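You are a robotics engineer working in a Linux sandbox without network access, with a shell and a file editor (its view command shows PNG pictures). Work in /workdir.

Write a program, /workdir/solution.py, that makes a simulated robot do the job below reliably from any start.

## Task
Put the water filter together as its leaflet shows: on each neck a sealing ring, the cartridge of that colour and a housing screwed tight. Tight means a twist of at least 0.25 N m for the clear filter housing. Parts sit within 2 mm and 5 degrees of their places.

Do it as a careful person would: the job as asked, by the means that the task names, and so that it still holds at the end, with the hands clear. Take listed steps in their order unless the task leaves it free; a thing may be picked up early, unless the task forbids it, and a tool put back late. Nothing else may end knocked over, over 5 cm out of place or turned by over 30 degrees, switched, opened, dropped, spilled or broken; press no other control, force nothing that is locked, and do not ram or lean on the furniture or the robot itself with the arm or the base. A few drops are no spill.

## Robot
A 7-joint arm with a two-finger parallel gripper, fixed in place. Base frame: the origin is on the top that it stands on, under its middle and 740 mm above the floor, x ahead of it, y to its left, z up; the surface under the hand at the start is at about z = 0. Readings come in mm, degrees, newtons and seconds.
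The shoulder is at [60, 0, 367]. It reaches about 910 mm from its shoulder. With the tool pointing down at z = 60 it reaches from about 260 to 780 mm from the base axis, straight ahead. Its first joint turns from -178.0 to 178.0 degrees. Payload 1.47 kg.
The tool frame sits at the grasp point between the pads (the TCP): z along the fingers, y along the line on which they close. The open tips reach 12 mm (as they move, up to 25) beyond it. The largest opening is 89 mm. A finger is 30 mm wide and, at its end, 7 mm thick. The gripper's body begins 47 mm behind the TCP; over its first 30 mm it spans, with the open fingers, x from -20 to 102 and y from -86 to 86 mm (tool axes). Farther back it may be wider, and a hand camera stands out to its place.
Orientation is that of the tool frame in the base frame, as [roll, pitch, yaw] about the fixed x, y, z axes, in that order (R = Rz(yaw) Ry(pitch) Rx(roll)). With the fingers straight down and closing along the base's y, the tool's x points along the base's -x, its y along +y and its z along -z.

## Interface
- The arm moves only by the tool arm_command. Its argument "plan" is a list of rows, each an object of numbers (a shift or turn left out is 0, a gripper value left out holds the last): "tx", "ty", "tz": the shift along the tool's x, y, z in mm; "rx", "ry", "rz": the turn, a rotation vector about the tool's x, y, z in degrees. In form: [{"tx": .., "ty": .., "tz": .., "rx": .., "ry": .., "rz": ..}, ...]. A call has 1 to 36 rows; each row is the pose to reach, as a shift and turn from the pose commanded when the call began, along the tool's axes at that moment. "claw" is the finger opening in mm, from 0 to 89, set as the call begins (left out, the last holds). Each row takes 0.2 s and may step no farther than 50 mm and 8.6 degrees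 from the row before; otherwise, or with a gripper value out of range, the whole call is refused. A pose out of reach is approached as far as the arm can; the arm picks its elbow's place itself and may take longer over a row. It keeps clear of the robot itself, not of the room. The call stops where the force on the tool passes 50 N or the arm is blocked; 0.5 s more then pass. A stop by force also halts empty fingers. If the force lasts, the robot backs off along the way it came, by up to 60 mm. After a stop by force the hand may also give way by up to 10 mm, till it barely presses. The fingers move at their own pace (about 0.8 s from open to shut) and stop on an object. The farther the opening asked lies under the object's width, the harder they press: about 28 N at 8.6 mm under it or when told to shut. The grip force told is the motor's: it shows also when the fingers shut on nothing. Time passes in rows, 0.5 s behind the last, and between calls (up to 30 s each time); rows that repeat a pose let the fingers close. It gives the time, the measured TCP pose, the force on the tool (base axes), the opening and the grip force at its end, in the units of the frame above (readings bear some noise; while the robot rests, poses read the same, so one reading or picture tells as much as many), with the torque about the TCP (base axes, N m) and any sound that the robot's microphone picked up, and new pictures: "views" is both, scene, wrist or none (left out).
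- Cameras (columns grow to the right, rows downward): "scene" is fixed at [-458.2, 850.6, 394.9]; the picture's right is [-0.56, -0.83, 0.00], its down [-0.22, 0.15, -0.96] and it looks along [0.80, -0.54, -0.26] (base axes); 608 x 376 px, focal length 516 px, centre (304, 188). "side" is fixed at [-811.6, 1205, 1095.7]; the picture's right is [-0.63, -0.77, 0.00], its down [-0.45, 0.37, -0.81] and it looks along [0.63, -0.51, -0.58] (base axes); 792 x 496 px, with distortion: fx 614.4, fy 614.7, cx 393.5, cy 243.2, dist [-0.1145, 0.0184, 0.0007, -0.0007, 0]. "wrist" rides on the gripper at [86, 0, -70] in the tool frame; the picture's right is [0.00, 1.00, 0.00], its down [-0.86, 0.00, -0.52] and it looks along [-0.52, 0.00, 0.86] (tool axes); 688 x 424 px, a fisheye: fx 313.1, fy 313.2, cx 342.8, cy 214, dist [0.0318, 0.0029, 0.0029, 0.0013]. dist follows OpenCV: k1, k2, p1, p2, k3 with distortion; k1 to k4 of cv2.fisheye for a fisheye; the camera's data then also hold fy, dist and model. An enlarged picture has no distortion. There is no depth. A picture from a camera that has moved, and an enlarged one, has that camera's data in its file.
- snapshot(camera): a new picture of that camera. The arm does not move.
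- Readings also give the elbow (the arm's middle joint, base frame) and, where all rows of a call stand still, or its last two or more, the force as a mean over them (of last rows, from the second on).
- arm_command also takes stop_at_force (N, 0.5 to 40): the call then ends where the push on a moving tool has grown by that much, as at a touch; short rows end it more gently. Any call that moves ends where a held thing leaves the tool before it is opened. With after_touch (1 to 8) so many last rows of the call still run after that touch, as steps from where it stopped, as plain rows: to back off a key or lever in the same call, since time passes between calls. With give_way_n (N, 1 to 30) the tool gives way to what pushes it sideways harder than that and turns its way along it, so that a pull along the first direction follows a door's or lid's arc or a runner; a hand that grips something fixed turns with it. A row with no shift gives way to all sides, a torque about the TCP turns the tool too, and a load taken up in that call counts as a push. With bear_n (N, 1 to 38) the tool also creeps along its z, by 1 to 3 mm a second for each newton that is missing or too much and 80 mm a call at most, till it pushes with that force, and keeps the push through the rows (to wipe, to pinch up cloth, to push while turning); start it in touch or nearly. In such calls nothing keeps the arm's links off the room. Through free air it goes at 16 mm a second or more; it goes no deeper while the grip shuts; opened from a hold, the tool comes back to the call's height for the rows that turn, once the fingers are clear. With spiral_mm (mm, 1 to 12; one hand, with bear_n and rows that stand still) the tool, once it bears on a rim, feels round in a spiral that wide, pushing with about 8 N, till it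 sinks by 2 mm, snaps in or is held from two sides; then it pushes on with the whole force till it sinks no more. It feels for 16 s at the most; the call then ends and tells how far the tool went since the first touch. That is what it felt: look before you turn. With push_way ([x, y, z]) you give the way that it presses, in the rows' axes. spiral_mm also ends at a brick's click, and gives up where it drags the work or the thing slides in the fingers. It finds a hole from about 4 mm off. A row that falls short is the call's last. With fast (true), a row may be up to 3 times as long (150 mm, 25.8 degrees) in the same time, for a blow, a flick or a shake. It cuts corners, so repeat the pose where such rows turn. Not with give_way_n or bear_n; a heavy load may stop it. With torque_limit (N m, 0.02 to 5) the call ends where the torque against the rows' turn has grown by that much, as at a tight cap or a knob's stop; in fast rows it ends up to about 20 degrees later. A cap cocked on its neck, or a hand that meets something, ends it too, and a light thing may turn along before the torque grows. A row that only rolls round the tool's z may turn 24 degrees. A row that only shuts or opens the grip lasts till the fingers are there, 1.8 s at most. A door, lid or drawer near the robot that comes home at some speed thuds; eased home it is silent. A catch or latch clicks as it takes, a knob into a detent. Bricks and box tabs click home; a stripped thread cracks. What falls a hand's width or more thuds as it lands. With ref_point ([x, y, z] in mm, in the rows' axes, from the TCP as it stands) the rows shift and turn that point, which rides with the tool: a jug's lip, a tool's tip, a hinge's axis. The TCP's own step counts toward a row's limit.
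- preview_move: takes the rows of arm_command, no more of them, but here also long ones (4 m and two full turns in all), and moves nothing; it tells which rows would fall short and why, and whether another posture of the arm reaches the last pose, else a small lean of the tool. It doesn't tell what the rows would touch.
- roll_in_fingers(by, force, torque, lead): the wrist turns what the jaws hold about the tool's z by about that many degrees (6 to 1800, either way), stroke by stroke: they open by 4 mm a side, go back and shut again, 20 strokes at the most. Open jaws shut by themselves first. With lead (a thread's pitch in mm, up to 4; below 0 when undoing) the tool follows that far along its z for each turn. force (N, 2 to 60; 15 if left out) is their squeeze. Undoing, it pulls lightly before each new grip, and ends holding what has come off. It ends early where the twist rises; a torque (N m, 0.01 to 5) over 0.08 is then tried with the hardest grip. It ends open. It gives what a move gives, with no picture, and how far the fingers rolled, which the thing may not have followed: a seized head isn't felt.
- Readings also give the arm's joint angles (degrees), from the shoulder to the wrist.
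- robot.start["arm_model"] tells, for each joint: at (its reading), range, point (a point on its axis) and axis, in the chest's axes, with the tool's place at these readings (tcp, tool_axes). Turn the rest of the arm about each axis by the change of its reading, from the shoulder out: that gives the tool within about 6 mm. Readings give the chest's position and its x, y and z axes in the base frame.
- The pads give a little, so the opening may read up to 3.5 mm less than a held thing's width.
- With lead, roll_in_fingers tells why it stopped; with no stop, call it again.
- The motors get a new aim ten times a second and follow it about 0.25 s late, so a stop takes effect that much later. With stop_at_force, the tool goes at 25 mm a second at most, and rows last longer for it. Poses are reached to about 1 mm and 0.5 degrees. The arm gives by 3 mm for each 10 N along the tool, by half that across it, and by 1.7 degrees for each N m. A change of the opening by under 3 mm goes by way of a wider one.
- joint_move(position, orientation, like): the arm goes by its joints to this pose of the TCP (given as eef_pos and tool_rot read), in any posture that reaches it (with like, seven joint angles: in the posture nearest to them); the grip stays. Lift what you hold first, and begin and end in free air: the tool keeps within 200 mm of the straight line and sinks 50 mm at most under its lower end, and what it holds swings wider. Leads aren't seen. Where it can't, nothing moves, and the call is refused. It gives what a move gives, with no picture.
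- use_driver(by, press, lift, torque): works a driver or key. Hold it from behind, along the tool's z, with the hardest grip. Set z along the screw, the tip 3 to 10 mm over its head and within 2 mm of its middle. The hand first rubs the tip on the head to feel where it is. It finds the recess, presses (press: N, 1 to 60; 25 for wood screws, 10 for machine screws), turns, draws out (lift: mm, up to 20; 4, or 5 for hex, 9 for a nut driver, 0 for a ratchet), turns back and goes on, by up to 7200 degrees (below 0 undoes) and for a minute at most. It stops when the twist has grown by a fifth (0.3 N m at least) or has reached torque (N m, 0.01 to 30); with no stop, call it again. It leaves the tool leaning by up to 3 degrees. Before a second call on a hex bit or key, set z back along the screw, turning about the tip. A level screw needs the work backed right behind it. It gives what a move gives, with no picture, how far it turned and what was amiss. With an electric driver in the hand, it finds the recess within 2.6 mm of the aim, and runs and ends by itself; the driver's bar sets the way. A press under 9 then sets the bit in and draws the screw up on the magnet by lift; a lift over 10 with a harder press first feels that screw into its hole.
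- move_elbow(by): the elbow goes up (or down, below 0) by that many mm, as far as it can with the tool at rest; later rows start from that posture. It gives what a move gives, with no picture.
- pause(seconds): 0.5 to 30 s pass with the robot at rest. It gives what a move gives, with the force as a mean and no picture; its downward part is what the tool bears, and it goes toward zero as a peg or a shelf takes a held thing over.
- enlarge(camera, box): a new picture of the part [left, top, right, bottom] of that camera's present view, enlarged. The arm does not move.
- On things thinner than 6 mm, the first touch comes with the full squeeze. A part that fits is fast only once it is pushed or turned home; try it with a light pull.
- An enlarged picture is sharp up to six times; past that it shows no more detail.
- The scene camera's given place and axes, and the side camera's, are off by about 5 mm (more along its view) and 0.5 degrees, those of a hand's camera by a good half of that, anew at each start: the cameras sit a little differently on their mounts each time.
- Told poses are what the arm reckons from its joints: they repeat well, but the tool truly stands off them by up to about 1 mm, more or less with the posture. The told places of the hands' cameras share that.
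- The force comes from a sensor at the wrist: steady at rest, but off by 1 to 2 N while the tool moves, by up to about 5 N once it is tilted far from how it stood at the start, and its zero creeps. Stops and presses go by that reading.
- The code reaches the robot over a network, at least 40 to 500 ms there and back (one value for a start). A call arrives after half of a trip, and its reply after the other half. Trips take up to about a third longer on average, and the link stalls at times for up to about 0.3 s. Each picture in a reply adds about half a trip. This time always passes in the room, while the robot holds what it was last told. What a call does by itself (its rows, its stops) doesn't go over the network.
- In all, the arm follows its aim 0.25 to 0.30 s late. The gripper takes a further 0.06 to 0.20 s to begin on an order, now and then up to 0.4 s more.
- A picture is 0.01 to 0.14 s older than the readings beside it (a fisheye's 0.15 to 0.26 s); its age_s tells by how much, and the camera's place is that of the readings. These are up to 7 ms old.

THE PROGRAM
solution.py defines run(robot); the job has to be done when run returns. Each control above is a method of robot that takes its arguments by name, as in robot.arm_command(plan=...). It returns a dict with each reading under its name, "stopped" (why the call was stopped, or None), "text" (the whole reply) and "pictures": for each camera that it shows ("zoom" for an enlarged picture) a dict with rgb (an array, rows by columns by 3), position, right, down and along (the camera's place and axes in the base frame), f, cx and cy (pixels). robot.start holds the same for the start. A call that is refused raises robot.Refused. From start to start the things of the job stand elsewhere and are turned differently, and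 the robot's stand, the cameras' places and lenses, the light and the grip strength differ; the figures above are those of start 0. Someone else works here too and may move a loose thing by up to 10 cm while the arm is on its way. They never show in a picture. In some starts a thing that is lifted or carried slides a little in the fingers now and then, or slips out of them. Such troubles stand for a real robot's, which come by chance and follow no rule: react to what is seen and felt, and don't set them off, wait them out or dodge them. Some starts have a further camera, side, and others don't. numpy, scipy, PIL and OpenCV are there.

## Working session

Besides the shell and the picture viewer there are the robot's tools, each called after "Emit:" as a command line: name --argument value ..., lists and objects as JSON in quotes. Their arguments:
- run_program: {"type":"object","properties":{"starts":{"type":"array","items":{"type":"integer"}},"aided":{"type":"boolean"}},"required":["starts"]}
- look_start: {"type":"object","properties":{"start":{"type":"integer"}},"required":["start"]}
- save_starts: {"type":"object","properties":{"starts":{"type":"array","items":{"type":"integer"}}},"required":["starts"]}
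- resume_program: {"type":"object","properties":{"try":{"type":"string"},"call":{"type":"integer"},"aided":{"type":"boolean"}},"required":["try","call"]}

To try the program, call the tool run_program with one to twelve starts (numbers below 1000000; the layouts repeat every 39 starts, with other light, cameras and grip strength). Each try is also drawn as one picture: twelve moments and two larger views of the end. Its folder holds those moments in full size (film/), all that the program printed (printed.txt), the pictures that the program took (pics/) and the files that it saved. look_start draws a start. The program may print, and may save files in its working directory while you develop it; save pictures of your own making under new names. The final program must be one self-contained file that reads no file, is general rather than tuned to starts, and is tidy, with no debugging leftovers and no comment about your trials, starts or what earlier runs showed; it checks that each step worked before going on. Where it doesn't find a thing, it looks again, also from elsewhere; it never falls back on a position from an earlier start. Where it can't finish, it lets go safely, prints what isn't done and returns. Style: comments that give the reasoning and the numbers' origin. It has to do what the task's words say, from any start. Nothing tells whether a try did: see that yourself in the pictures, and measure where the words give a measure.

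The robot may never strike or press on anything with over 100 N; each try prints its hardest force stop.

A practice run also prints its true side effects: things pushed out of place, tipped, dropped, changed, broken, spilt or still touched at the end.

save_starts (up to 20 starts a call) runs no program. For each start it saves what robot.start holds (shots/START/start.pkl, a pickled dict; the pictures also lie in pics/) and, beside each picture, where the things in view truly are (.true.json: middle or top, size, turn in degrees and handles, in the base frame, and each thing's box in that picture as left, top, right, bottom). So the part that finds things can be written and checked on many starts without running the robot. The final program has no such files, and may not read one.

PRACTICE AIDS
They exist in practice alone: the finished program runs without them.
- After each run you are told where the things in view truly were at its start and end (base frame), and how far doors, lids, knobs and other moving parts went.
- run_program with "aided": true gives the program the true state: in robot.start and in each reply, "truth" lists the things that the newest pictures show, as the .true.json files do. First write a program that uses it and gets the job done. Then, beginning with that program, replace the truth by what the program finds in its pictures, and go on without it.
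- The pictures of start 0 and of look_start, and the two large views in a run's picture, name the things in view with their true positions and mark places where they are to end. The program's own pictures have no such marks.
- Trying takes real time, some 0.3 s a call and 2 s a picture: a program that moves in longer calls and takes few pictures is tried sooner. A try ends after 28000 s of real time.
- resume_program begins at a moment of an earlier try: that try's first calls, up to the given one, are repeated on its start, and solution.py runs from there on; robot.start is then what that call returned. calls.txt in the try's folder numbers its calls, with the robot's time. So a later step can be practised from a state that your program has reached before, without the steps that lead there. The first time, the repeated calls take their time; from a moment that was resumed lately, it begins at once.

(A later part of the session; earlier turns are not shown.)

```bash
cd /workdir && cat src/9_job.py
```

```text
# ---------------------------------------------------------------- the job

# Places of the board's frame to look at: the board and the table round it, then the table's outskirts.
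NEAR_SPOTS = ((-380, -130), (-380, 130), (-130, 100), (-130, -100), (120, -30), (150, 130), (370, 100), (370, -100))
FAR_SPOTS = ((480, 220), (480, -220), (250, -270), (0, -270), (-250, -270), (-500, -220), (-500, 220), (-20, 0))
# The task asks for 0.25 N m; a third more covers the wrist sensor's error.
TIGHT = 0.33
# A housing seats after three turns; it is given five at most.
MOST_TURNING = 1800
ATTEMPTS = 8


def roll_and_leave(pose, angle):
    """The path of a roll about the tool's z, and of drawing back from there."""
    path = [pose @ Pose(rot=turn(UP * part)) for part in range(10, angle + 1, 10)]
    return path + plunge(path[-1], -STAND_OFF)


class Job(Hand):
    """Finds the kit and fits its parts in the leaflet's order, checking each."""

    def __init__(self, robot):
        super().__init__(robot)
        self.labels = None
        self.surveyed = False
        # How many attempts have failed since a part was last fitted.
        self.failures = 0

    def missing(self, kind):
        return (1 if kind in COLOURS else 3) - sum(stack.count(kind) for stack in self.room.stacks)

    def find_table(self):
        """Finds the board, by which the table and the walls are known, turning the camera about if need be."""
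        views = [View(picture) for picture in self.robot.start["pictures"].values()]
        self.room.board = find_board(views)
        self.go(raised(self.aim, LEAFLET_HEIGHT + 55))
        for twist in (-120, -40, 40, 120):
            if self.room.board is None:
                self.follow(sweep(self.aim, Pose(self.aim.p, tool_down(bearing(self.aim.p - AXIS) + twist)), 30.0))
                views.append(self.snapshot())
                self.room.board = find_board(views)
        if self.room.board is None:
            raise Trouble("the parts board is not to be seen")

    def look_round(self, spots):
        targets = [self.room.board((x, y, 0)) for x, y in spots]
        if flat_distance(targets[-1], self.pose.p) < flat_distance(targets[0], self.pose.p):
            targets.reverse()
        views = []
        for target in targets:
            if self.face(target, 410, bearing(target - AXIS), (20, 5, -10, -25)):
                # Open fingers hide the least.
                self.open_to(89.0)
                views.append(self.snapshot())
        if not views:
            raise Trouble("the arm finds no way to look round")
        return views

    def find_fixtures(self, views):
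        room = self.room
        room.board = find_board(views, room.board) or room.board
        self.gain = white_balance(views, room.board)
        for view in views:
            view.gain = self.gain
        room.leaflet = find_leaflet(views, room.board) or room.leaflet
        room.napkin = find_napkin(views, room.board) or room.napkin
        base = find_base(views, room.board)
        if room.leaflet is None or (base or room.base) is None:
            raise Trouble("the filter base or the leaflet is not to be seen")
        # Close-ups tell the base's place far better, as long as it has stayed there.
        if base is not None and (room.base is None or flat_distance(base.p, room.base.p) > 10 or abs(wrap(base.yaw - room.base.yaw)) > 6):
            room.base = base.shifted(UP * (0.0 if room.base is None else room.base.p[2]))

    def neck_area(self, indices):
        return np.vstack([self.room.base(grid(NECK_X[index] + np.array([-25, 25]), (-48, 25), (DECK, RIM))) for index in indices])

    def base_views(self):
        middle = self.room.neck(1, 50)
        sides = bearing(middle - AXIS) + np.array([-110, 0, 110])
        if lean_and_twist(self.pose)[1] > 0:
            sides = sides[::-1]
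        level = min(map(len, self.room.stacks))
        area = np.vstack([self.neck_area(range(3))] + [self.room.neck(index, (RIM, 120, 150)[level]) for index in range(3)])
        return [self.close_up(area) for side in sides if self.face(middle, 215 + 35 * level, side)]

    def measure_base(self):
        """Finds the base's place anew, and gives the pictures."""
        views = self.base_views()
        base, quality = fit_base(views, self.room.base, self.room.parts())
        if quality < GOOD_FIT - 0.1:
            raise Trouble("the filter base could not be measured")
        self.room.base = base
        return views

    def calibrate(self):
        """Measures the base and, by turning the hand over it, the camera's true mount; reads the labels."""
        views = self.base_views()
        mount, base, quality = fit_mount(views, self.room.base) if len(views) > 1 else (None, None, 0.0)
        if quality < GOOD_FIT:
            self.room.base = None
            raise Trouble("the filter base could not be measured")
        self.mount, self.room.base = mount, base
        for view in views:
            view.correct(mount)
        self.labels = read_labels(views, base)

    def find_loose_parts(self, views):
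        """Lists the parts that are not fitted yet; True if all were seen clearly."""
        room = self.room
        room.unknown_height, room.loose = -np.inf, []
        for view in views:
            view.correct(self.mount)
        masks = [open_mask(view, room) for view in views]
        fitted, complete = room.parts(), True
        for kind in filter(self.missing, SIZE):
            found = [(part, match) for part, match in find_parts(views, masks, room, kind, 1 if kind in COLOURS else 3)
                     if all(other.kind != kind or np.linalg.norm(other.pose.p - part.pose.p) > 20 for other in fitted)]
            found = found[:self.missing(kind)]
            room.loose += [part for part, _ in found]
            complete &= sum(match > 0.55 for _, match in found) == self.missing(kind)
        return complete

    def survey(self, thorough):
        """Looks over the whole table and finds everything anew."""
        room = self.room
        if room.board is None:
            self.find_table()
        room.unknown_height, room.loose = max(room.unknown_height, OVER_PARTS), []
        views = self.look_round(NEAR_SPOTS + (FAR_SPOTS if thorough else ()))
        self.find_fixtures(views)
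        room.unknown_height = OVER_PARTS
        if self.labels is None:
            self.calibrate()
        else:
            with suppress(Trouble):
                self.measure_base()
        if not self.find_loose_parts(views) and not thorough:
            room.unknown_height = OVER_PARTS
            self.find_loose_parts(views + self.look_round(FAR_SPOTS))
        self.surveyed = True

    def over_neck(self, index, bottom, rot):
        return self.carrying(self.room.neck(index, bottom + self.held.length / 2), UP, rot)

    def way_down(self, above):
        """The path from a pose over a neck to a little under where the held part is let go, and of drawing back from there."""
        bottom = self.room.base.local(above(self.held.end(-1)))[2]
        last = above.shifted(UP * ((RIM if self.held.kind == "ring" else SEAT[self.held.kind]) - bottom - 4))
        return straight(above, last, 10.0) + plunge(last, -STAND_OFF)

    def gap_at_neck(self, index, rot):
        """The opened hand's room where it lets go of the held part."""
        kind = self.held.kind
        pose = self.over_neck(index, RIM if kind == "ring" else SEAT[kind], rot)
        return self.room.clearance(placed(hand_balls(CLEAR_WIDTH[kind]), pose), over_support=15.0)

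    def carry_to(self, index, bottom, unlike=None):
        """Brings the held part over a neck, if possible with the camera on the labels' side, but not toward the bearing `unlike`."""
        sides = self.room.base.yaw - 90 + np.array(sorted(range(-165, 181, 15), key=abs))
        turns = [tool_down(side) for side in sides if unlike is None or abs(wrap(side - unlike)) > 40]
        goals = (self.over_neck(index, bottom, rot) for rot in turns if self.gap_at_neck(index, rot) > 8)
        if self.travel(goals, self.way_down, 8) is None:
            raise Trouble("there is no way to the neck")

    def align(self, index, bottom):
        """Lines the held part up with the neck. Both are measured in one picture, so the camera's errors cancel."""
        room = self.room
        for _ in range(4):
            nearby = [other for other in range(3) if abs(other - index) < 2]
            view = self.close_up(np.vstack([self.neck_area(nearby), self.held.moved(self.pose).outline_points()]))
            self.measure_held(view)
            if abs(angle_in_hand(self.held)) > 15:
                raise Trouble("the %s has turned in the fingers" % name_of(self.held.kind))
            base, quality = fit_base([view], room.base, room.parts() + [self.held.moved(self.pose)])
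            if quality < GOOD_FIT - 0.1:
                raise Trouble("the filter base is not where it was")
            room.base = base
            goal = self.over_neck(index, bottom, self.aim.rot)
            near = np.linalg.norm(goal.p - self.pose.p) < 6
            # The hand leans as much as the part has turned in it; where it has no room for that, it comes from another side.
            if self.gap_at_neck(index, goal.rot) < 0 or not self.try_rows(straight(self.aim, goal, 15.0), self.way_down(goal)):
                self.carry_to(index, bottom, self.aim.yaw)
            elif near:
                return
        raise Trouble("the %s does not stay put in the fingers" % name_of(self.held.kind))

    def held_bottom(self):
        return self.room.base.local(self.pose(self.held.end(-1)))[2]

    def lower(self, index, deepest, force):
        """Lowers the held part onto the neck. A ring has only 0.7 mm of play: it comes down anew if the joints stick off the middle."""
        rot = self.aim.rot
        self.feel(self.over_neck(index, deepest, rot), force)
        for _ in range(2):
            if self.held.kind == "ring" and flat_distance(self.pose(self.held.pose.p), self.room.neck(index)) > 0.5:
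                self.go(self.over_neck(index, RIM + 8, rot))
                self.feel(self.over_neck(index, deepest, rot), force)

    def place(self, index):
        """Puts the held part on a neck and lets go of it."""
        kind = self.held.kind
        # A housing has to pass over its cartridge.
        hover = DECK + SIZE["white"][1] + 14 if kind == "housing" else RIM + 20
        self.carry_to(index, hover)
        # A ring is let go at the rim, where the inner finger lands, and drops round the neck.
        # A cartridge sticks 9 mm short of home, and a housing rests on the thread 6 mm short.
        deepest, highest = {"ring": (RIM - 4, RIM + 4), "housing": (SEAT[kind], RIM - 3)}.get(kind, (SEAT[kind], RIM - 5))
        for again in (False, True):
            self.align(index, hover)
            self.lower(index, deepest, 3.0 if kind == "ring" else 5.0)
            if again and kind != "ring" and highest < self.held_bottom() < RIM + 2:
                self.push_down(9.0, spiral_mm=3.0)
            if self.held_bottom() < highest:
                if kind in COLOURS:
                    self.push_down(15.0)
                return self.release()
            self.rejoin()
            self.go(self.aim.shifted(UP * (hover - self.held_bottom())), 12.0)
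        raise Trouble("the %s does not go onto its neck" % name_of(kind))

    def come_over(self, part, index, height, sides, then=lambda pose: []):
        """Brings the empty hand over a part on its neck, the camera toward the first bearing of `sides` that leaves room.

        Gives the pose at `height` to go down to; the path `then(pose)` from there is clear too.
        """
        def work(above):
            return plunge(above) + then(above.shifted(-UP * STAND_OFF))

        balls = hand_balls(self.opening)
        goals = (Pose(self.room.neck(index, height + STAND_OFF), tool_down(side)) for side in sides)
        above = self.travel((goal for goal in goals if all(
            self.room.clearance(placed(balls, pose), but=part, over_support=10.0) > 4 for pose in work(goal))), work, 12)
        if above is None:
            raise Trouble("something is in the hand's way at the neck")
        return above.shifted(-UP * STAND_OFF)

    def press_home(self, part, index):
        """Presses a cartridge down by its top, or a ring that hangs askew by its high side, the neck between the fingers."""
        opening, force = (46.0, 10.0) if part.kind == "ring" else (0.0, 20.0)
        self.open_to(opening)
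        across = bearing(part.pose.z) + 90
        sides = sorted(across + np.arange(0, 360, 15), key=lambda side: abs(heading(side - across)[1]))
        self.feel(self.come_over(part, index, SEAT[part.kind] + part.length + tip_depth(opening) + 0.5, sides), 4.0)
        self.push_down(force)
        self.withdraw()

    def screw_tight(self, part, index):
        """Turns a housing till it is tight, by the tube just under its dome."""
        # The hand is wound back between short strokes, so that it keeps to the room that was checked.
        # Near the robot the whole wrist swings along and drags the base, so they are shorter still there.
        stroke = 180 if flat_distance(part.pose.p, AXIS) > 260 else 60
        # A stroke has to end before the last joint reads 120, so it begins with the hand twisted back by some 75 degrees.
        sides = bearing(part.pose.p - AXIS) + np.array(sorted(range(-150, 151, 15), key=lambda twist: abs(twist - 80)))
        grip = None
        for _ in range(MOST_TURNING // stroke):
            if grip is None:
                self.open_to(CLEAR_WIDTH["housing"])
                grip = self.come_over(part, index, SEAT["housing"] + part.length - 9, sides, lambda pose: roll_and_leave(pose, stroke))
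                if self.feel(grip, 5.0):
                    raise Trouble("the fingers met something on the way to the housing")
            self.take_reply(self.robot.roll_in_fingers(by=stroke, force=20, torque=TIGHT, lead=PITCH))
            if self.reply["stopped"]:
                break
            self.rejoin()
            back = straight(self.aim, Pose(np.r_[grip.p[:2], self.aim.p[2]], grip.rot), 10.0)
            # The elbow wanders a little with each stroke; if it has gone too far, the hand comes anew.
            if self.can_pass(self.kinematics.track(back + roll_and_leave(back[-1], stroke), self.joints)):
                self.follow(back)
            else:
                self.withdraw()
                grip = None
        stopped = self.reply["stopped"] or "it keeps turning"
        self.withdraw()
        if "torque asked for" not in stopped:
            raise Trouble("the housing did not come tight: " + stopped)

    def sits_home(self, part, index):
        """Looks at a part on its neck. The task allows 2 mm and 5 degrees; a little is kept for the measuring."""
        def look(views):
            home = self.room.seated(part.kind, index)
            seen, quality = fit_part(views, home, self.room.parts(part) + self.room.necks(), (0.5, 0.5, 5, 3, 3, 3))
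            return quality > GOOD_FIT and np.linalg.norm(seen.pose.p - home.pose.p) < 1.6 and seen.tilt < 4, quality

        sits, quality = look([self.close_up(self.room.seated(part.kind, index).outline_points())])
        # The base is loose. If the picture is unclear, or screwing may have dragged the base, it is measured anew.
        if not sits and (quality < GOOD_FIT or part.kind == "housing"):
            sits, _ = look(self.measure_base())
        return sits

    def is_on_neck(self, part, index):
        """Whether a part is far enough down on a neck to be pressed or screwed home; so low, it can't be far off the middle."""
        lower_end = self.room.base.local(part.end(-1)) - (NECK_X[index], 0, 0)
        return np.hypot(*lower_end[:2]) < 10 and lower_end[2] < RIM - 2 and part.tilt < (30 if part.kind == "ring" else 8)

    def left_at(self, kind, index):
        return any(part.kind == kind and flat_distance(part.pose.p, self.room.neck(index)) < 30 for part in self.room.loose)

    def fit(self, kind, index):
        """Fits the nearest part of a kind on a neck; after two failures it takes another one."""
        room = self.room
        parts = sorted((part for part in room.loose if part.kind == kind), key=lambda part: flat_distance(part.pose.p, room.neck(index)))
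        if not parts:
            raise Trouble("the %s is not to be seen" % name_of(kind))
        part = parts[0 if self.left_at(kind, index) else self.failures // 2 % len(parts)]
        for _ in range(2):
            self.examine(part)
            if not self.is_on_neck(part, index):
                self.fetch(part)
                part = self.place(index)
            elif kind != "housing":
                self.press_home(part, index)
            if kind == "housing":
                self.screw_tight(part, index)
            if self.sits_home(part, index):
                room.loose.remove(part)
                room.stacks[index].append(kind)
                return
        raise Trouble("the %s does not sit home" % name_of(kind))

    def next_step(self):
        """The kind and the neck that are due: the leaflet has all rings first, then the cartridges, then the housings."""
        room = self.room
        level = min(map(len, room.stacks))
        steps = [(("ring", self.labels[index], "housing")[level], index) for index, stack in enumerate(room.stacks) if len(stack) == level]
        # A part that has been left at a neck is seen to first. After two failures another neck has its turn, which may make room.
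        steps.sort(key=lambda step: not self.left_at(*step))
        return steps[self.failures // 2 % len(steps)]

    def assemble(self):
        while min(map(len, self.room.stacks)) < 3 and self.failures < ATTEMPTS:
            try:
                if not self.surveyed:
                    self.survey(thorough=self.failures > 1)
                self.fit(*self.next_step())
                self.failures = 0
            # The last three are what a fit to a hopeless picture raises.
            except (Trouble, self.robot.Refused, ValueError, IndexError, cv2.error) as trouble:
                print("Looking again, because", trouble)
                self.failures, self.surveyed = self.failures + 1, False
                self.let_go()

    def finish(self):
        """Takes the hand well clear and tells what is not done."""
        with suppress(Trouble, self.robot.Refused):
            self.go(raised(self.aim, 300.0))
        for index, stack in enumerate(self.room.stacks):
            for name in ("ring", "cartridge", "housing")[len(stack):]:
                print("Not done: the %s of neck %d from the inlet" % (name, index + 1))
        if min(map(len, self.room.stacks)) == 3:
            print("The filter is put together.")


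def run(robot):
    job = Job(robot)
    job.assemble()
    job.finish()
```

```bash
cd /workdir && cat src/1_common.py src/2_arm.py src/3_room.py
```

```text
"""Puts a three-stage water filter together: rings, then cartridges, then housings.

Lengths are in mm and angles in degrees. The sizes below are those of the kit and of
the robot, measured on close-up pictures and by touch; all places are found by sight.
"""
import itertools
from contextlib import suppress
from functools import cached_property

import cv2
import numpy as np
from scipy.ndimage import map_coordinates
from scipy.optimize import least_squares, minimize
from scipy.spatial.transform import Rotation

UP = np.array([0.0, 0.0, 1.0])

# The green parts board. Its frame has x along it and y away from the robot.
BOARD_HALF = np.array([370.0, 150.0])
BOARD_TOP = 12.0
# Three pairs of rails, which hold the rings off the board: their x, the pairs' spacing, and one rail's box.
RAILS_X, RAILS_APART, RAIL_LOW, RAIL_HIGH = -215.0, 95.0, np.array([-34.0, 7.0, 0.0]), np.array([34.0, 11.0, 20.0])
TABLE_HALF = np.array([620.0, 395.0])

# The filter base. Its frame is under the middle neck, with x toward the tap.
DECK = 40.0
RIM = 56.0
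NECK_X = (-85.0, 0.0, 85.0)
NECK_INNER, NECK_OUTER, THREAD_RADIUS = 17.8, 20.0, 20.8
LABEL_Y, LABEL_HALF = -40.0, np.array([20.0, 7.0])
BODY_LOW, BODY_HIGH = np.array([-132.0, -52.0]), np.array([160.0, 40.0])
TAP = np.array([[148.0, 21, 40], [148, 21, 112], [160, 21, 136], [185, 21, 144], [208, 21, 127]])
PITCH = 2.0

# The parts: outer radius and length. A part's axis points up once it is fitted.
COLOURS = ("white", "black", "orange")
SIZE = {"ring": (27.15, 4.0), "housing": (25.5, 102.0), **{c: (16.0, 80.0) for c in COLOURS}}
# Once fitted, rings and cartridges rest on the deck and housings on their rings.
SEAT = {"ring": DECK, "housing": DECK + 4.0, **{c: DECK for c in COLOURS}}
# The opening that reads in a grip, and the one for coming and going: about 5 mm to spare on each side.
# A ring's curved wall holds the flat pads apart by twice its thickness.
GRIP_WIDTH = {"ring": 11.0, "housing": 48.4, **{c: 31.6 for c in COLOURS}}
CLEAR_WIDTH = {"ring": 24.0, "housing": 62.0, **{c: 44.0 for c in COLOURS}}
# Their outlines in pictures, as radius, low end and high end; rounded edges make them a little short.
RING_EDGE, RING_HOLE = (27.15, -1.45, 1.45), (21.5, -1.45, 1.45)
CARTRIDGE_EDGE = (15.85, -39.4, 39.4)
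COLLAR, COLLAR_BORE = (26.9, -50.3, -32.5), (21.5, -50.3, -31.2)
TUBE_WALL, BUTTON = (21.5, -26.0, 37.0), (7.85, 47.75, 50.4)

# The leaflet is an A3 card leaning back on a foot.
LEAFLET_HALF, LEAFLET_RUN, LEAFLET_HEIGHT, LEAFLET_DEPTH = 210.0, 130.0, 265.0, 195.0

# The robot's first axis, the plate that it stands on, that plate's round foot and the camera mast.
AXIS = np.array([60.0, 0.0, 0.0])
PLATE_LOW, PLATE_HIGH, FOOT_RADIUS = np.array([-139.0, -131.0, 66.0]), np.array([139.0, 210.0, 101.0]), 123.0
MAST = np.array([-96.0, 178.0, 0.0])
# The arm stops itself 68 mm from its first axis; 14 mm more leave room to lean the hand.
COLUMN_RADIUS = 82.0


class Trouble(Exception):
    """A step did not work; the caller looks again and retries."""


def name_of(kind):
    return kind + " cartridge" if kind in COLOURS else kind


def unit(v):
    v = np.asarray(v, float)
    return v / (np.linalg.norm(v, axis=-1, keepdims=True) + 1e-12)


def turn(rotation_vector):
    return cv2.Rodrigues(np.radians(np.asarray(rotation_vector, float)))[0]


def turn_of(matrix):
    return Rotation.from_matrix(matrix).as_rotvec(degrees=True)


def swing(a, b):
    """The smallest rotation that takes the direction a to the direction b."""
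    normal = np.cross(a, b)
    return turn(unit(normal) * np.degrees(np.arctan2(np.linalg.norm(normal), a @ b)))


def angle_between(a, b):
    return float(np.degrees(np.arccos(np.clip(unit(a) @ unit(b), -1, 1))))


def wrap(angle):
    return (angle + 180.0) % 360.0 - 180.0


def heading(angle):
    return np.array([np.cos(np.radians(angle)), np.sin(np.radians(angle)), 0.0])


def bearing(v):
    return float(np.degrees(np.arctan2(v[1], v[0])))


def flat_distance(a, b):
    return float(np.hypot(a[0] - b[0], a[1] - b[1]))


def circle(count):
    angles = np.linspace(0, 2 * np.pi, count, endpoint=False)
    return np.c_[np.cos(angles), np.sin(angles), np.zeros(count)]


def grid(*axes):
    return np.stack(np.meshgrid(*axes, indexing="ij"), -1).reshape(-1, len(axes)).astype(float)


class Pose:
    """A place and an orientation; calling it takes local points to the outer frame."""

    def __init__(self, p=(0, 0, 0), rot=None):
        self.p = np.array(p, float)
        self.rot = np.eye(3) if rot is None else np.array(rot, float)

    @classmethod
    def flat(cls, x, y, yaw):
        return cls((x, y, 0), turn(UP * yaw))

    @classmethod
    def along(cls, p, axis):
        axis = unit(axis)
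        return cls(p, swing(UP, axis) if axis[2] > -0.999 else np.diag([1.0, -1.0, -1.0]))

    @classmethod
    def read(cls, reply):
        return cls(reply["eef_pos"], Rotation.from_euler("xyz", reply["tool_rot"], degrees=True).as_matrix())

    def __call__(self, points):
        return np.asarray(points, float) @ self.rot.T + self.p

    def __matmul__(self, other):
        return Pose(self(other.p), self.rot @ other.rot)

    def local(self, points):
        return (np.asarray(points, float) - self.p) @ self.rot

    def inverse(self):
        return Pose(-self.p @ self.rot, self.rot.T)

    def shifted(self, by):
        return Pose(self.p + by, self.rot)

    @property
    def z(self):
        return self.rot[:, 2]

    @property
    def yaw(self):
        return bearing(self.rot[:, 0])


class Part:
    """A ring, a housing or a cartridge (named by its colour); the pose is at its middle."""

    def __init__(self, kind, pose, size=None):
        self.kind, self.pose = kind, pose
        self.radius, self.length = size or SIZE[kind]

    def moved(self, by):
        return Part(self.kind, by @ self.pose)

    @property
    def tilt(self):
        return angle_between(self.pose.z, UP)

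    def end(self, sign):
        return self.pose((0, 0, sign * self.length / 2))

    def outline_points(self):
        rim = circle(16) * self.radius
        return self.pose(np.vstack([rim + UP * z for z in np.linspace(-1, 1, 5) * self.length / 2]))


# ---------------------------------------------------------------- the arm

# The wrist lies this far behind the TCP.
WRIST = 247.0


def tip_depth(opening):
    """How far the fingertips reach past the TCP: they swing on links 55 mm long."""
    return np.sqrt(55.0 ** 2 - (opening / 2 - 9.0) ** 2) - 29.9


def finger_balls(opening):
    """The fingers and their links as balls (x, y, z, radius) in the tool frame."""
    tip, half = tip_depth(opening), opening / 2
    balls = [(x, half + 3.5, up, 3.5) for x in (-11.5, -4, 4, 11.5) for up in (3.5, 11, 19, 27, 35)]
    balls += [(x, half + 8, up, 4.5) for x in (-6, 6) for up in (11, 20, 29)]
    balls += [(x, half + out, up, 9) for x in (-7, 7) for out, up in ((11, 44), (19, 53), (26, 62))]
    # The outer link has a knee. It swings about a pin 35 mm off the middle and 91 mm behind the TCP.
    sin, cos = (half - 9.0) / 55, (tip + 29.9) / 55
    balls += [(x, 35 + out * cos + down * sin, tip + 91 + out * sin - down * cos, 9) for x in (-7, 7) for out, down in ((15, 50), (10, 28))]
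    return np.array([(x, side * y, tip - up, r) for side in (-1, 1) for x, y, up, r in balls])


# The gripper's body, its cable box, the flange, and the camera on its strut.
PALM_BALLS = np.array(
    [(x, y, -57, 10) for x in (-12, 0, 12) for y in (-38, -19, 0, 19, 38)]
    + [(x, y, z, 22) for x in (-15, 15) for y in (-28, 0, 28) for z in (-80, -105, -130)]
    + [(-40, 0, z, 20) for z in (-98, -120)] + [(0, 0, -168, 52)]
    + [(91, 0, -79, 21), (70, 0, -98, 9), (55, 0, -110, 9)], float)


def hand_balls(opening):
    return np.vstack([finger_balls(opening), PALM_BALLS])


def placed(balls, pose):
    return np.c_[pose(balls[:, :3]), balls[:, 3]]


def tool_down(side, lean=0.0):
    """Fingers down, the camera toward the bearing `side`; lean swings the fingers that way."""
    return turn(UP * side) @ np.diag([1.0, -1.0, -1.0]) @ turn((0, lean, 0))


def lean_and_twist(pose):
    """Splits an orientation into a lean and the camera's bearing from straight outward.

    The last joint reads about minus that twist, so it must not be taken through 180.
    """
    lean = swing(-UP, pose.z)
    return turn_of(lean), wrap(bearing(lean.T @ pose.rot[:, 0]) - bearing(pose.p - AXIS))


def divide(start, goal, count):
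    """At least `count` poses along a straight line, the start left out."""
    rotation, count = turn_of(start.rot.T @ goal.rot), max(1, int(np.ceil(count)))
    return [Pose(start.p + (goal.p - start.p) * s, start.rot @ turn(rotation * s)) for s in np.arange(1, count + 1) / count]


def straight(start, goal, step):
    """The same with steps of `step` mm and 7.5 degrees at most; a row may turn 8.6."""
    return divide(start, goal, max(np.linalg.norm(goal.p - start.p) / step, np.linalg.norm(turn_of(start.rot.T @ goal.rot)) / 7.5))


def sweep(start, goal, step, bulge=0.0):
    """Poses from start to goal that bend round the robot's column, by `bulge` more, and spare the last joint."""
    ends = [pose.p - AXIS for pose in (start, goal)]
    nearest = min(np.hypot(*ends[0][:2]), np.hypot(*ends[1][:2]), 330.0)
    (lean0, twist0), (lean1, twist1) = lean_and_twist(start), lean_and_twist(goal)

    def at(s):
        p = ends[0] + (ends[1] - ends[0]) * s
        p[:2] *= max(1.0, (nearest + bulge * np.sin(np.pi * s)) / np.hypot(*p[:2]))
        return Pose(p + AXIS, turn(lean0 + (lean1 - lean0) * s) @ tool_down(bearing(p) + twist0 + (twist1 - twist0) * s))

    shares = np.linspace(0, 1, 41)
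    poses = [at(s) for s in shares]
    rows = np.cumsum([0] + [max(np.linalg.norm(b.p - a.p) / step, np.linalg.norm(turn_of(a.rot.T @ b.rot)) / 7.5, 1e-6)
                            for a, b in zip(poses, poses[1:])])
    count = int(np.ceil(rows[-1]))
    return [at(s) for s in np.interp(np.arange(1, count + 1) / count * rows[-1], rows, shares)]


def shoulder_joints(rot):
    """The angles about z, y and z that make up a rotation; of the two answers, that with the last one nearer to 0."""
    angles = np.degrees(np.arctan2([rot[1, 2], np.hypot(*rot[:2, 2]), rot[2, 1]], [rot[0, 2], rot[2, 2], -rot[2, 0]]))
    return angles if abs(angles[2]) <= 90 else wrap(angles * (1, -1, 1) + (180, 0, 180))


def wrist_joints(rot, hinge):
    """The same for the wrist, where the direction of the middle joint's axis, `hinge`, picks the answer."""
    first = bearing(hinge) - 90
    rest = turn(-UP * first) @ rot
    return wrap(np.r_[first, np.degrees(np.arctan2([rest[0, 2], rest[1, 0]], [rest[2, 2], rest[1, 1]]))])


class Kinematics:
    """The arm's joints, to tell beforehand what is in reach and where the links would be."""

    def __init__(self, start):
        model = start["arm_model"]
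        chest = Pose(start["chest position"], np.transpose(start["chest axes"]))
        self.at = np.array(model["at"], float)
        self.limits = np.array(model["range"], float)
        self.points = chest(model["point"])
        self.axes = unit(np.array(model["axis"]) @ chest.rot.T)
        self.tool = Pose.read(start)
        self.stretched = self.chain(np.zeros(7))

    def chain(self, joints):
        rot, shift, points, axes = np.eye(3), np.zeros(3), [], []
        for point, axis, angle in zip(self.points, self.axes, joints - self.at):
            points.append(rot @ point + shift)
            axes.append(rot @ axis)
            rot = rot @ turn(axis * angle)
            shift = points[-1] - rot @ point
        return np.array(points), np.array(axes), Pose(shift, rot) @ self.tool

    def jacobian(self, joints):
        """The tool's pose and how it moves with each joint; a turn of one radian counts like a shift of 200 mm."""
        points, axes, tool = self.chain(joints)
        return tool, np.hstack([np.cross(axes, tool.p - points), axes * 200]).T

    def leverage(self, joints):
        """The tool's way for one radian of the joints, in its worst direction. Near 0, small steps make the joints fly."""
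        return np.linalg.svd(self.jacobian(joints)[1], compute_uv=False)[-1]

    def solve(self, pose, joints):
        """The least change of the joints that reaches the pose, as the arm itself picks it; else None."""
        for _ in range(14):
            joints = np.clip(joints, self.limits[:, 0] + 3, self.limits[:, 1] - 3)
            tool, jacobian = self.jacobian(joints)
            error = np.r_[pose.p - tool.p, cv2.Rodrigues(pose.rot @ tool.rot.T)[0].ravel() * 200]
            if np.linalg.norm(error) < 0.5:
                return joints
            change = np.degrees(jacobian.T @ np.linalg.solve(jacobian @ jacobian.T + 30 * np.eye(6), error))
            joints = joints + change * min(1.0, 25.0 / np.abs(change).max())
        return None

    def postures(self, pose):
        """All kinds of joints that reach a pose with the elbow high, within the joints' ranges or not.

        The wrist stands 76 mm to one side of the tool's axis. Mostly that is the robot's side,
        but places near the robot are only reached with the wrist swung round, and the elbow with it.
        """
        points, _, tool = self.stretched
        links = np.array([points[3] - points[1], points[5] - points[3]])
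        lengths = np.linalg.norm(links, axis=1)
        centre = pose((0, 0, -WRIST)) - points[1]
        sideways = unit(np.cross(pose.z, heading(bearing(centre))))
        around = wrap(np.arange(0, 360, 2.0))
        offset = circle(len(around))[:, :2] @ [np.cross(sideways, pose.z), sideways]
        wrist, hinge = centre - 76 * offset, np.cross(offset, pose.z)
        # Shoulder, elbow and wrist make a triangle, which swivels till the forearm is square to the wrist's hinge.
        span, line = np.linalg.norm(wrist, axis=1, keepdims=True), unit(wrist)
        with np.errstate(invalid="ignore", divide="ignore"):
            corners = np.arccos((lengths ** 2 + span ** 2 - lengths[::-1] ** 2) / (2 * lengths * span))
            slopes = np.arccos(line[:, 2:]) + corners * (-1, 1) - np.arctan2(links[:, 0], links[:, 2])
            forearm = unit(wrist * (1, 1, 0)) * np.sin(slopes[:, 1:]) + UP * np.cos(slopes[:, 1:])
            fixed = line * (forearm * line).sum(1, keepdims=True)
            a, b, c = ((vector * hinge).sum(1, keepdims=True) for vector in (forearm - fixed, np.cross(line, forearm), fixed))
            swivels = wrap(np.degrees(np.arctan2(b, a) + np.arccos(-c / np.hypot(a, b)) * (-1, 1)))
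        taken = []
        for i, swivel in sorted(((i, swivels[i, k]) for i, k in np.argwhere(np.abs(swivels) < 70)), key=lambda item: abs(item[1])):
            if all(max(abs(around[i] - other), abs(swivel - swivelled)) > 12 for other, swivelled in taken):
                taken.append((around[i], swivel))
                upper, fore = np.degrees(slopes[i])
                upper_arm, lower_arm = (turn(line[i] * swivel) @ turn(UP * bearing(line[i])) @ turn((0, slope, 0)) for slope in (upper, fore))
                yield np.r_[shoulder_joints(upper_arm), fore - upper, wrist_joints(lower_arm.T @ pose.rot @ tool.rot.T, hinge[i] @ lower_arm)]

    def track(self, path, joints):
        """The joints at the start and along the path; None if the arm would fall short."""
        found = [joints]
        for pose in path:
            found.append(self.solve(pose, found[-1]))
            if found[-1] is None:
                return None
        return found

    def link_balls(self, joints):
        """The wrist, the forearm, which runs back along the fifth axis, the elbow with its motor on the right, and the upper arm's end."""
        points, axes, tool = self.chain(joints)
        wrist = [np.r_[tool((0, 0, -z)), 50] for z in (205, 245)]
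        forearm = [np.r_[points[5] - axes[4] * back, 65] for back in range(0, 301, 60)]
        return np.array(wrist + forearm + [np.r_[points[3], 58], np.r_[points[3] - axes[3] * 55, 52], np.r_[points[2], 45]])


class Arm:
    """Sends poses of the base frame to the robot and keeps the latest readings."""

    def __init__(self, robot):
        self.robot = robot
        self.kinematics = Kinematics(robot.start)
        self.reply = robot.start
        self.aim = Pose.read(robot.start)
        # The part in the fingers, with its pose in the tool frame.
        self.held = None

    @property
    def pose(self):
        return Pose.read(self.reply)

    @property
    def joints(self):
        return np.array(self.reply["joint angles"], float)

    @property
    def opening(self):
        return self.reply["gripper_width"]

    def rows(self, poses):
        rows, last = [], np.zeros(3)
        for pose in poses:
            rotation = turn_of(self.aim.rot.T @ pose.rot)
            # Past half a turn the vector flips; the long way round keeps the rows continuous.
            other = rotation - 360 * unit(rotation)
            last = other if np.linalg.norm(other - last) < np.linalg.norm(rotation - last) else rotation
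            values = np.r_[self.aim.local(pose.p), last]
            rows.append(dict(zip(("tx", "ty", "tz", "rx", "ry", "rz"), map(float, values))))
        return rows

    def can_follow(self, poses):
        picked = [poses[i] for i in sorted(set(np.linspace(0, len(poses) - 1, 36).round().astype(int)))]
        try:
            return "fall short" not in self.robot.preview_move(plan=self.rows(picked))["text"]
        except self.robot.Refused:
            return False

    def take_reply(self, reply):
        """Notes a reply; the fingers close further as soon as a held part has left them."""
        self.reply = reply
        if self.held is not None and self.opening < GRIP_WIDTH[self.held.kind] - 7:
            name, self.held = name_of(self.held.kind), None
            self.rejoin()
            raise Trouble("the %s slipped out of the fingers" % name)

    def send(self, poses, **options):
        """Follows the poses; returns why it stopped early, or None."""
        for first in range(0, len(poses), 36):
            chunk = poses[first:first + 36]
            reply = self.robot.arm_command(plan=self.rows(chunk), **options)
            self.aim = Pose.read(reply) if reply["stopped"] else chunk[-1]
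            self.take_reply(reply)
            if reply["stopped"]:
                return reply["stopped"]
        return None

    def follow(self, poses):
        """Follows the poses through free air and comes to rest, so that pictures are sharp."""
        stopped = self.send(poses + poses[-1:])
        miss, twist = self.pose.p - self.aim.p, turn_of(self.aim.rot.T @ self.pose.rot)
        # The joints stick within about 1 mm of their aim. More than that is a true offset; of less, a third is taken for one.
        share = 1.0 if np.linalg.norm(miss) > 2 or np.linalg.norm(twist) > 1.5 else 0.33
        self.aim = Pose(self.aim.p + miss * share, self.aim.rot @ turn(twist * share))
        if stopped or np.linalg.norm(miss) > 10:
            raise Trouble("the arm did not arrive: %s" % (stopped or "it fell short"))

    def go(self, goal, step=30.0):
        self.follow(straight(self.aim, goal, step))

    def go_by_joints(self, pose, joints):
        orientation = Rotation.from_matrix(pose.rot).as_euler("xyz", degrees=True)
        reply = self.robot.joint_move(position=pose.p.tolist(), orientation=orientation.tolist(), like=joints.tolist())
        self.aim = Pose.read(reply)
        self.take_reply(reply)
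        if reply["stopped"]:
            raise Trouble("the arm did not arrive: " + reply["stopped"])

    def feel(self, goal, force):
        """Goes toward a pose in a guarded move, the last 10 mm at 7 mm a second; True if something pushed back."""
        way = goal.p - self.aim.p
        near = goal.shifted(-unit(way) * min(10.0, np.linalg.norm(way)))
        return self.send(straight(self.aim, near, 4.5) + straight(near, goal, 1.4) + [goal], stop_at_force=force) is not None

    def push_down(self, force, **options):
        self.send([self.aim] * 15, bear_n=force, push_way=(-UP @ self.aim.rot).tolist(), **options)

    def claw(self, opening):
        self.held = None
        self.send([self.aim], claw=float(opening))

    def open_to(self, opening):
        if abs(self.opening - opening) > 1.5:
            self.claw(opening)

    def rejoin(self):
        """Takes the measured pose for the aim: friction and pushing make the two drift apart."""
        self.aim = self.pose


# ---------------------------------------------------------------- room to move

def box_distance(points, low, high):
    outside = np.maximum(low - points, points - high)
    return np.linalg.norm(np.maximum(outside, 0), axis=-1) + np.minimum(outside.max(-1), 0)


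def cylinder_distance(points, radius, low, high):
    outside = np.stack([np.hypot(points[:, 0], points[:, 1]) - radius,
                        np.maximum(low - points[:, 2], points[:, 2] - high)], -1)
    return np.linalg.norm(np.maximum(outside, 0), axis=-1) + np.minimum(outside.max(-1), 0)


def segment_distance(points, a, b):
    share = np.clip((points - a) @ (b - a) / ((b - a) @ (b - a)), 0, 1)
    return np.linalg.norm(points - a - share[:, None] * (b - a), axis=-1)


def part_distance(points, part):
    return cylinder_distance(part.pose.local(points), part.radius, -part.length / 2, part.length / 2)


class Room:
    """What is known to stand around: the board, the base, the leaflet and the parts."""

    def __init__(self):
        self.board = self.base = self.leaflet = self.napkin = None
        self.loose = []
        self.stacks = [[] for _ in NECK_X]
        # Till things have been found, anything under this height may be in the way.
        self.unknown_height = LEAFLET_HEIGHT

    def neck(self, index, z=0.0):
        return self.base((NECK_X[index], 0, z))

    def seated(self, kind, index):
        return Part(kind, Pose(self.neck(index, SEAT[kind] + SIZE[kind][1] / 2)))

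    def necks(self):
        """The necks as parts, for telling what they hide."""
        return [Part("neck", Pose(self.neck(index, (DECK + RIM) / 2)), (NECK_OUTER - 1, RIM - DECK - 2)) for index in range(3)]

    def parts(self, but=None):
        fitted = [self.seated(kind, index) for index, stack in enumerate(self.stacks) for kind in stack]
        return [part for part in self.loose if part is not but] + fitted

    def floor(self, points):
        """The height of the table, the board or the base's deck under the points."""
        points = np.atleast_2d(points)
        height = np.where((np.abs(self.board.local(points)[:, :2]) < BOARD_HALF).all(1), BOARD_TOP, 0.0)
        if self.base is not None:
            inside = self.base.local(points)[:, :2]
            height[((inside > BODY_LOW) & (inside < BODY_HIGH)).all(1)] = DECK
        return height

    def support_distance(self, points):
        """The distance from what parts rest on: the table, the board, its rails and the base with its necks."""
        on_board = self.board.local(points)
        x, y, z = on_board.T
        by_rail = np.c_[x - RAILS_X, np.minimum(np.abs(y), np.abs(np.abs(y) - RAILS_APART)), z]
        found = [z, box_distance(on_board, np.r_[-BOARD_HALF, -50], np.r_[BOARD_HALF, BOARD_TOP]),
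                 box_distance(by_rail, RAIL_LOW, RAIL_HIGH)]
        if self.base is not None:
            on_base = self.base.local(points)
            found.append(box_distance(on_base, np.r_[BODY_LOW, 0], np.r_[BODY_HIGH, DECK]))
            found += [cylinder_distance(on_base - (x, 0, 0), THREAD_RADIUS, 0, RIM) for x in NECK_X]
        return np.min(found, 0)

    def fixture_distance(self, points, stand=True):
        """The distance from the walls, the shelf, the mast, the robot's stand, the napkin, the tap and the leaflet."""
        on_board = self.board.local(points)
        found = [TABLE_HALF[1] - on_board[:, 1], TABLE_HALF[0] - on_board[:, 0],
                 np.maximum(80 - on_board[:, 1], 735 - points[:, 2]), points[:, 2] - self.unknown_height,
                 cylinder_distance(points - MAST, 27, 100, 1200)]
        if stand:
            found += [box_distance(points, PLATE_LOW, PLATE_HIGH), cylinder_distance(points, FOOT_RADIUS, 0, 70),
                      cylinder_distance(points - AXIS, COLUMN_RADIUS, 100, 400)]
        if self.napkin is not None:
            found.append(cylinder_distance(points - self.napkin[0], self.napkin[1], 0, 30))
        if self.base is not None:
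            on_base = self.base.local(points)
            found += [segment_distance(on_base, a, b) - 5 for a, b in zip(TAP, TAP[1:])]
        if self.leaflet is not None:
            x, y, z = self.leaflet.local(points).T
            face = (z * LEAFLET_RUN - y * LEAFLET_HEIGHT) / np.hypot(LEAFLET_RUN, LEAFLET_HEIGHT)
            gaps = np.stack([np.abs(x) - LEAFLET_HALF, np.max([face, y - LEAFLET_DEPTH, z - LEAFLET_HEIGHT], 0)], -1)
            found.append(np.linalg.norm(np.maximum(gaps, 0), axis=-1) + np.minimum(gaps.max(-1), 0))
        return np.min(found, 0)

    def clearance(self, balls, but=None, over_support=0.0, stand=True):
        """The narrowest gap between the balls and the room, leaving out the part `but`.

        The supports' heights are known much better than the rest, so the caller may credit
        the gap to them with `over_support`.
        """
        points = balls[:, :3]
        found = [self.fixture_distance(points, stand), self.support_distance(points) + over_support]
        found += [part_distance(points, part) for part in self.parts(but)]
        return float((np.min(found, 0) - balls[:, 3]).min())
```

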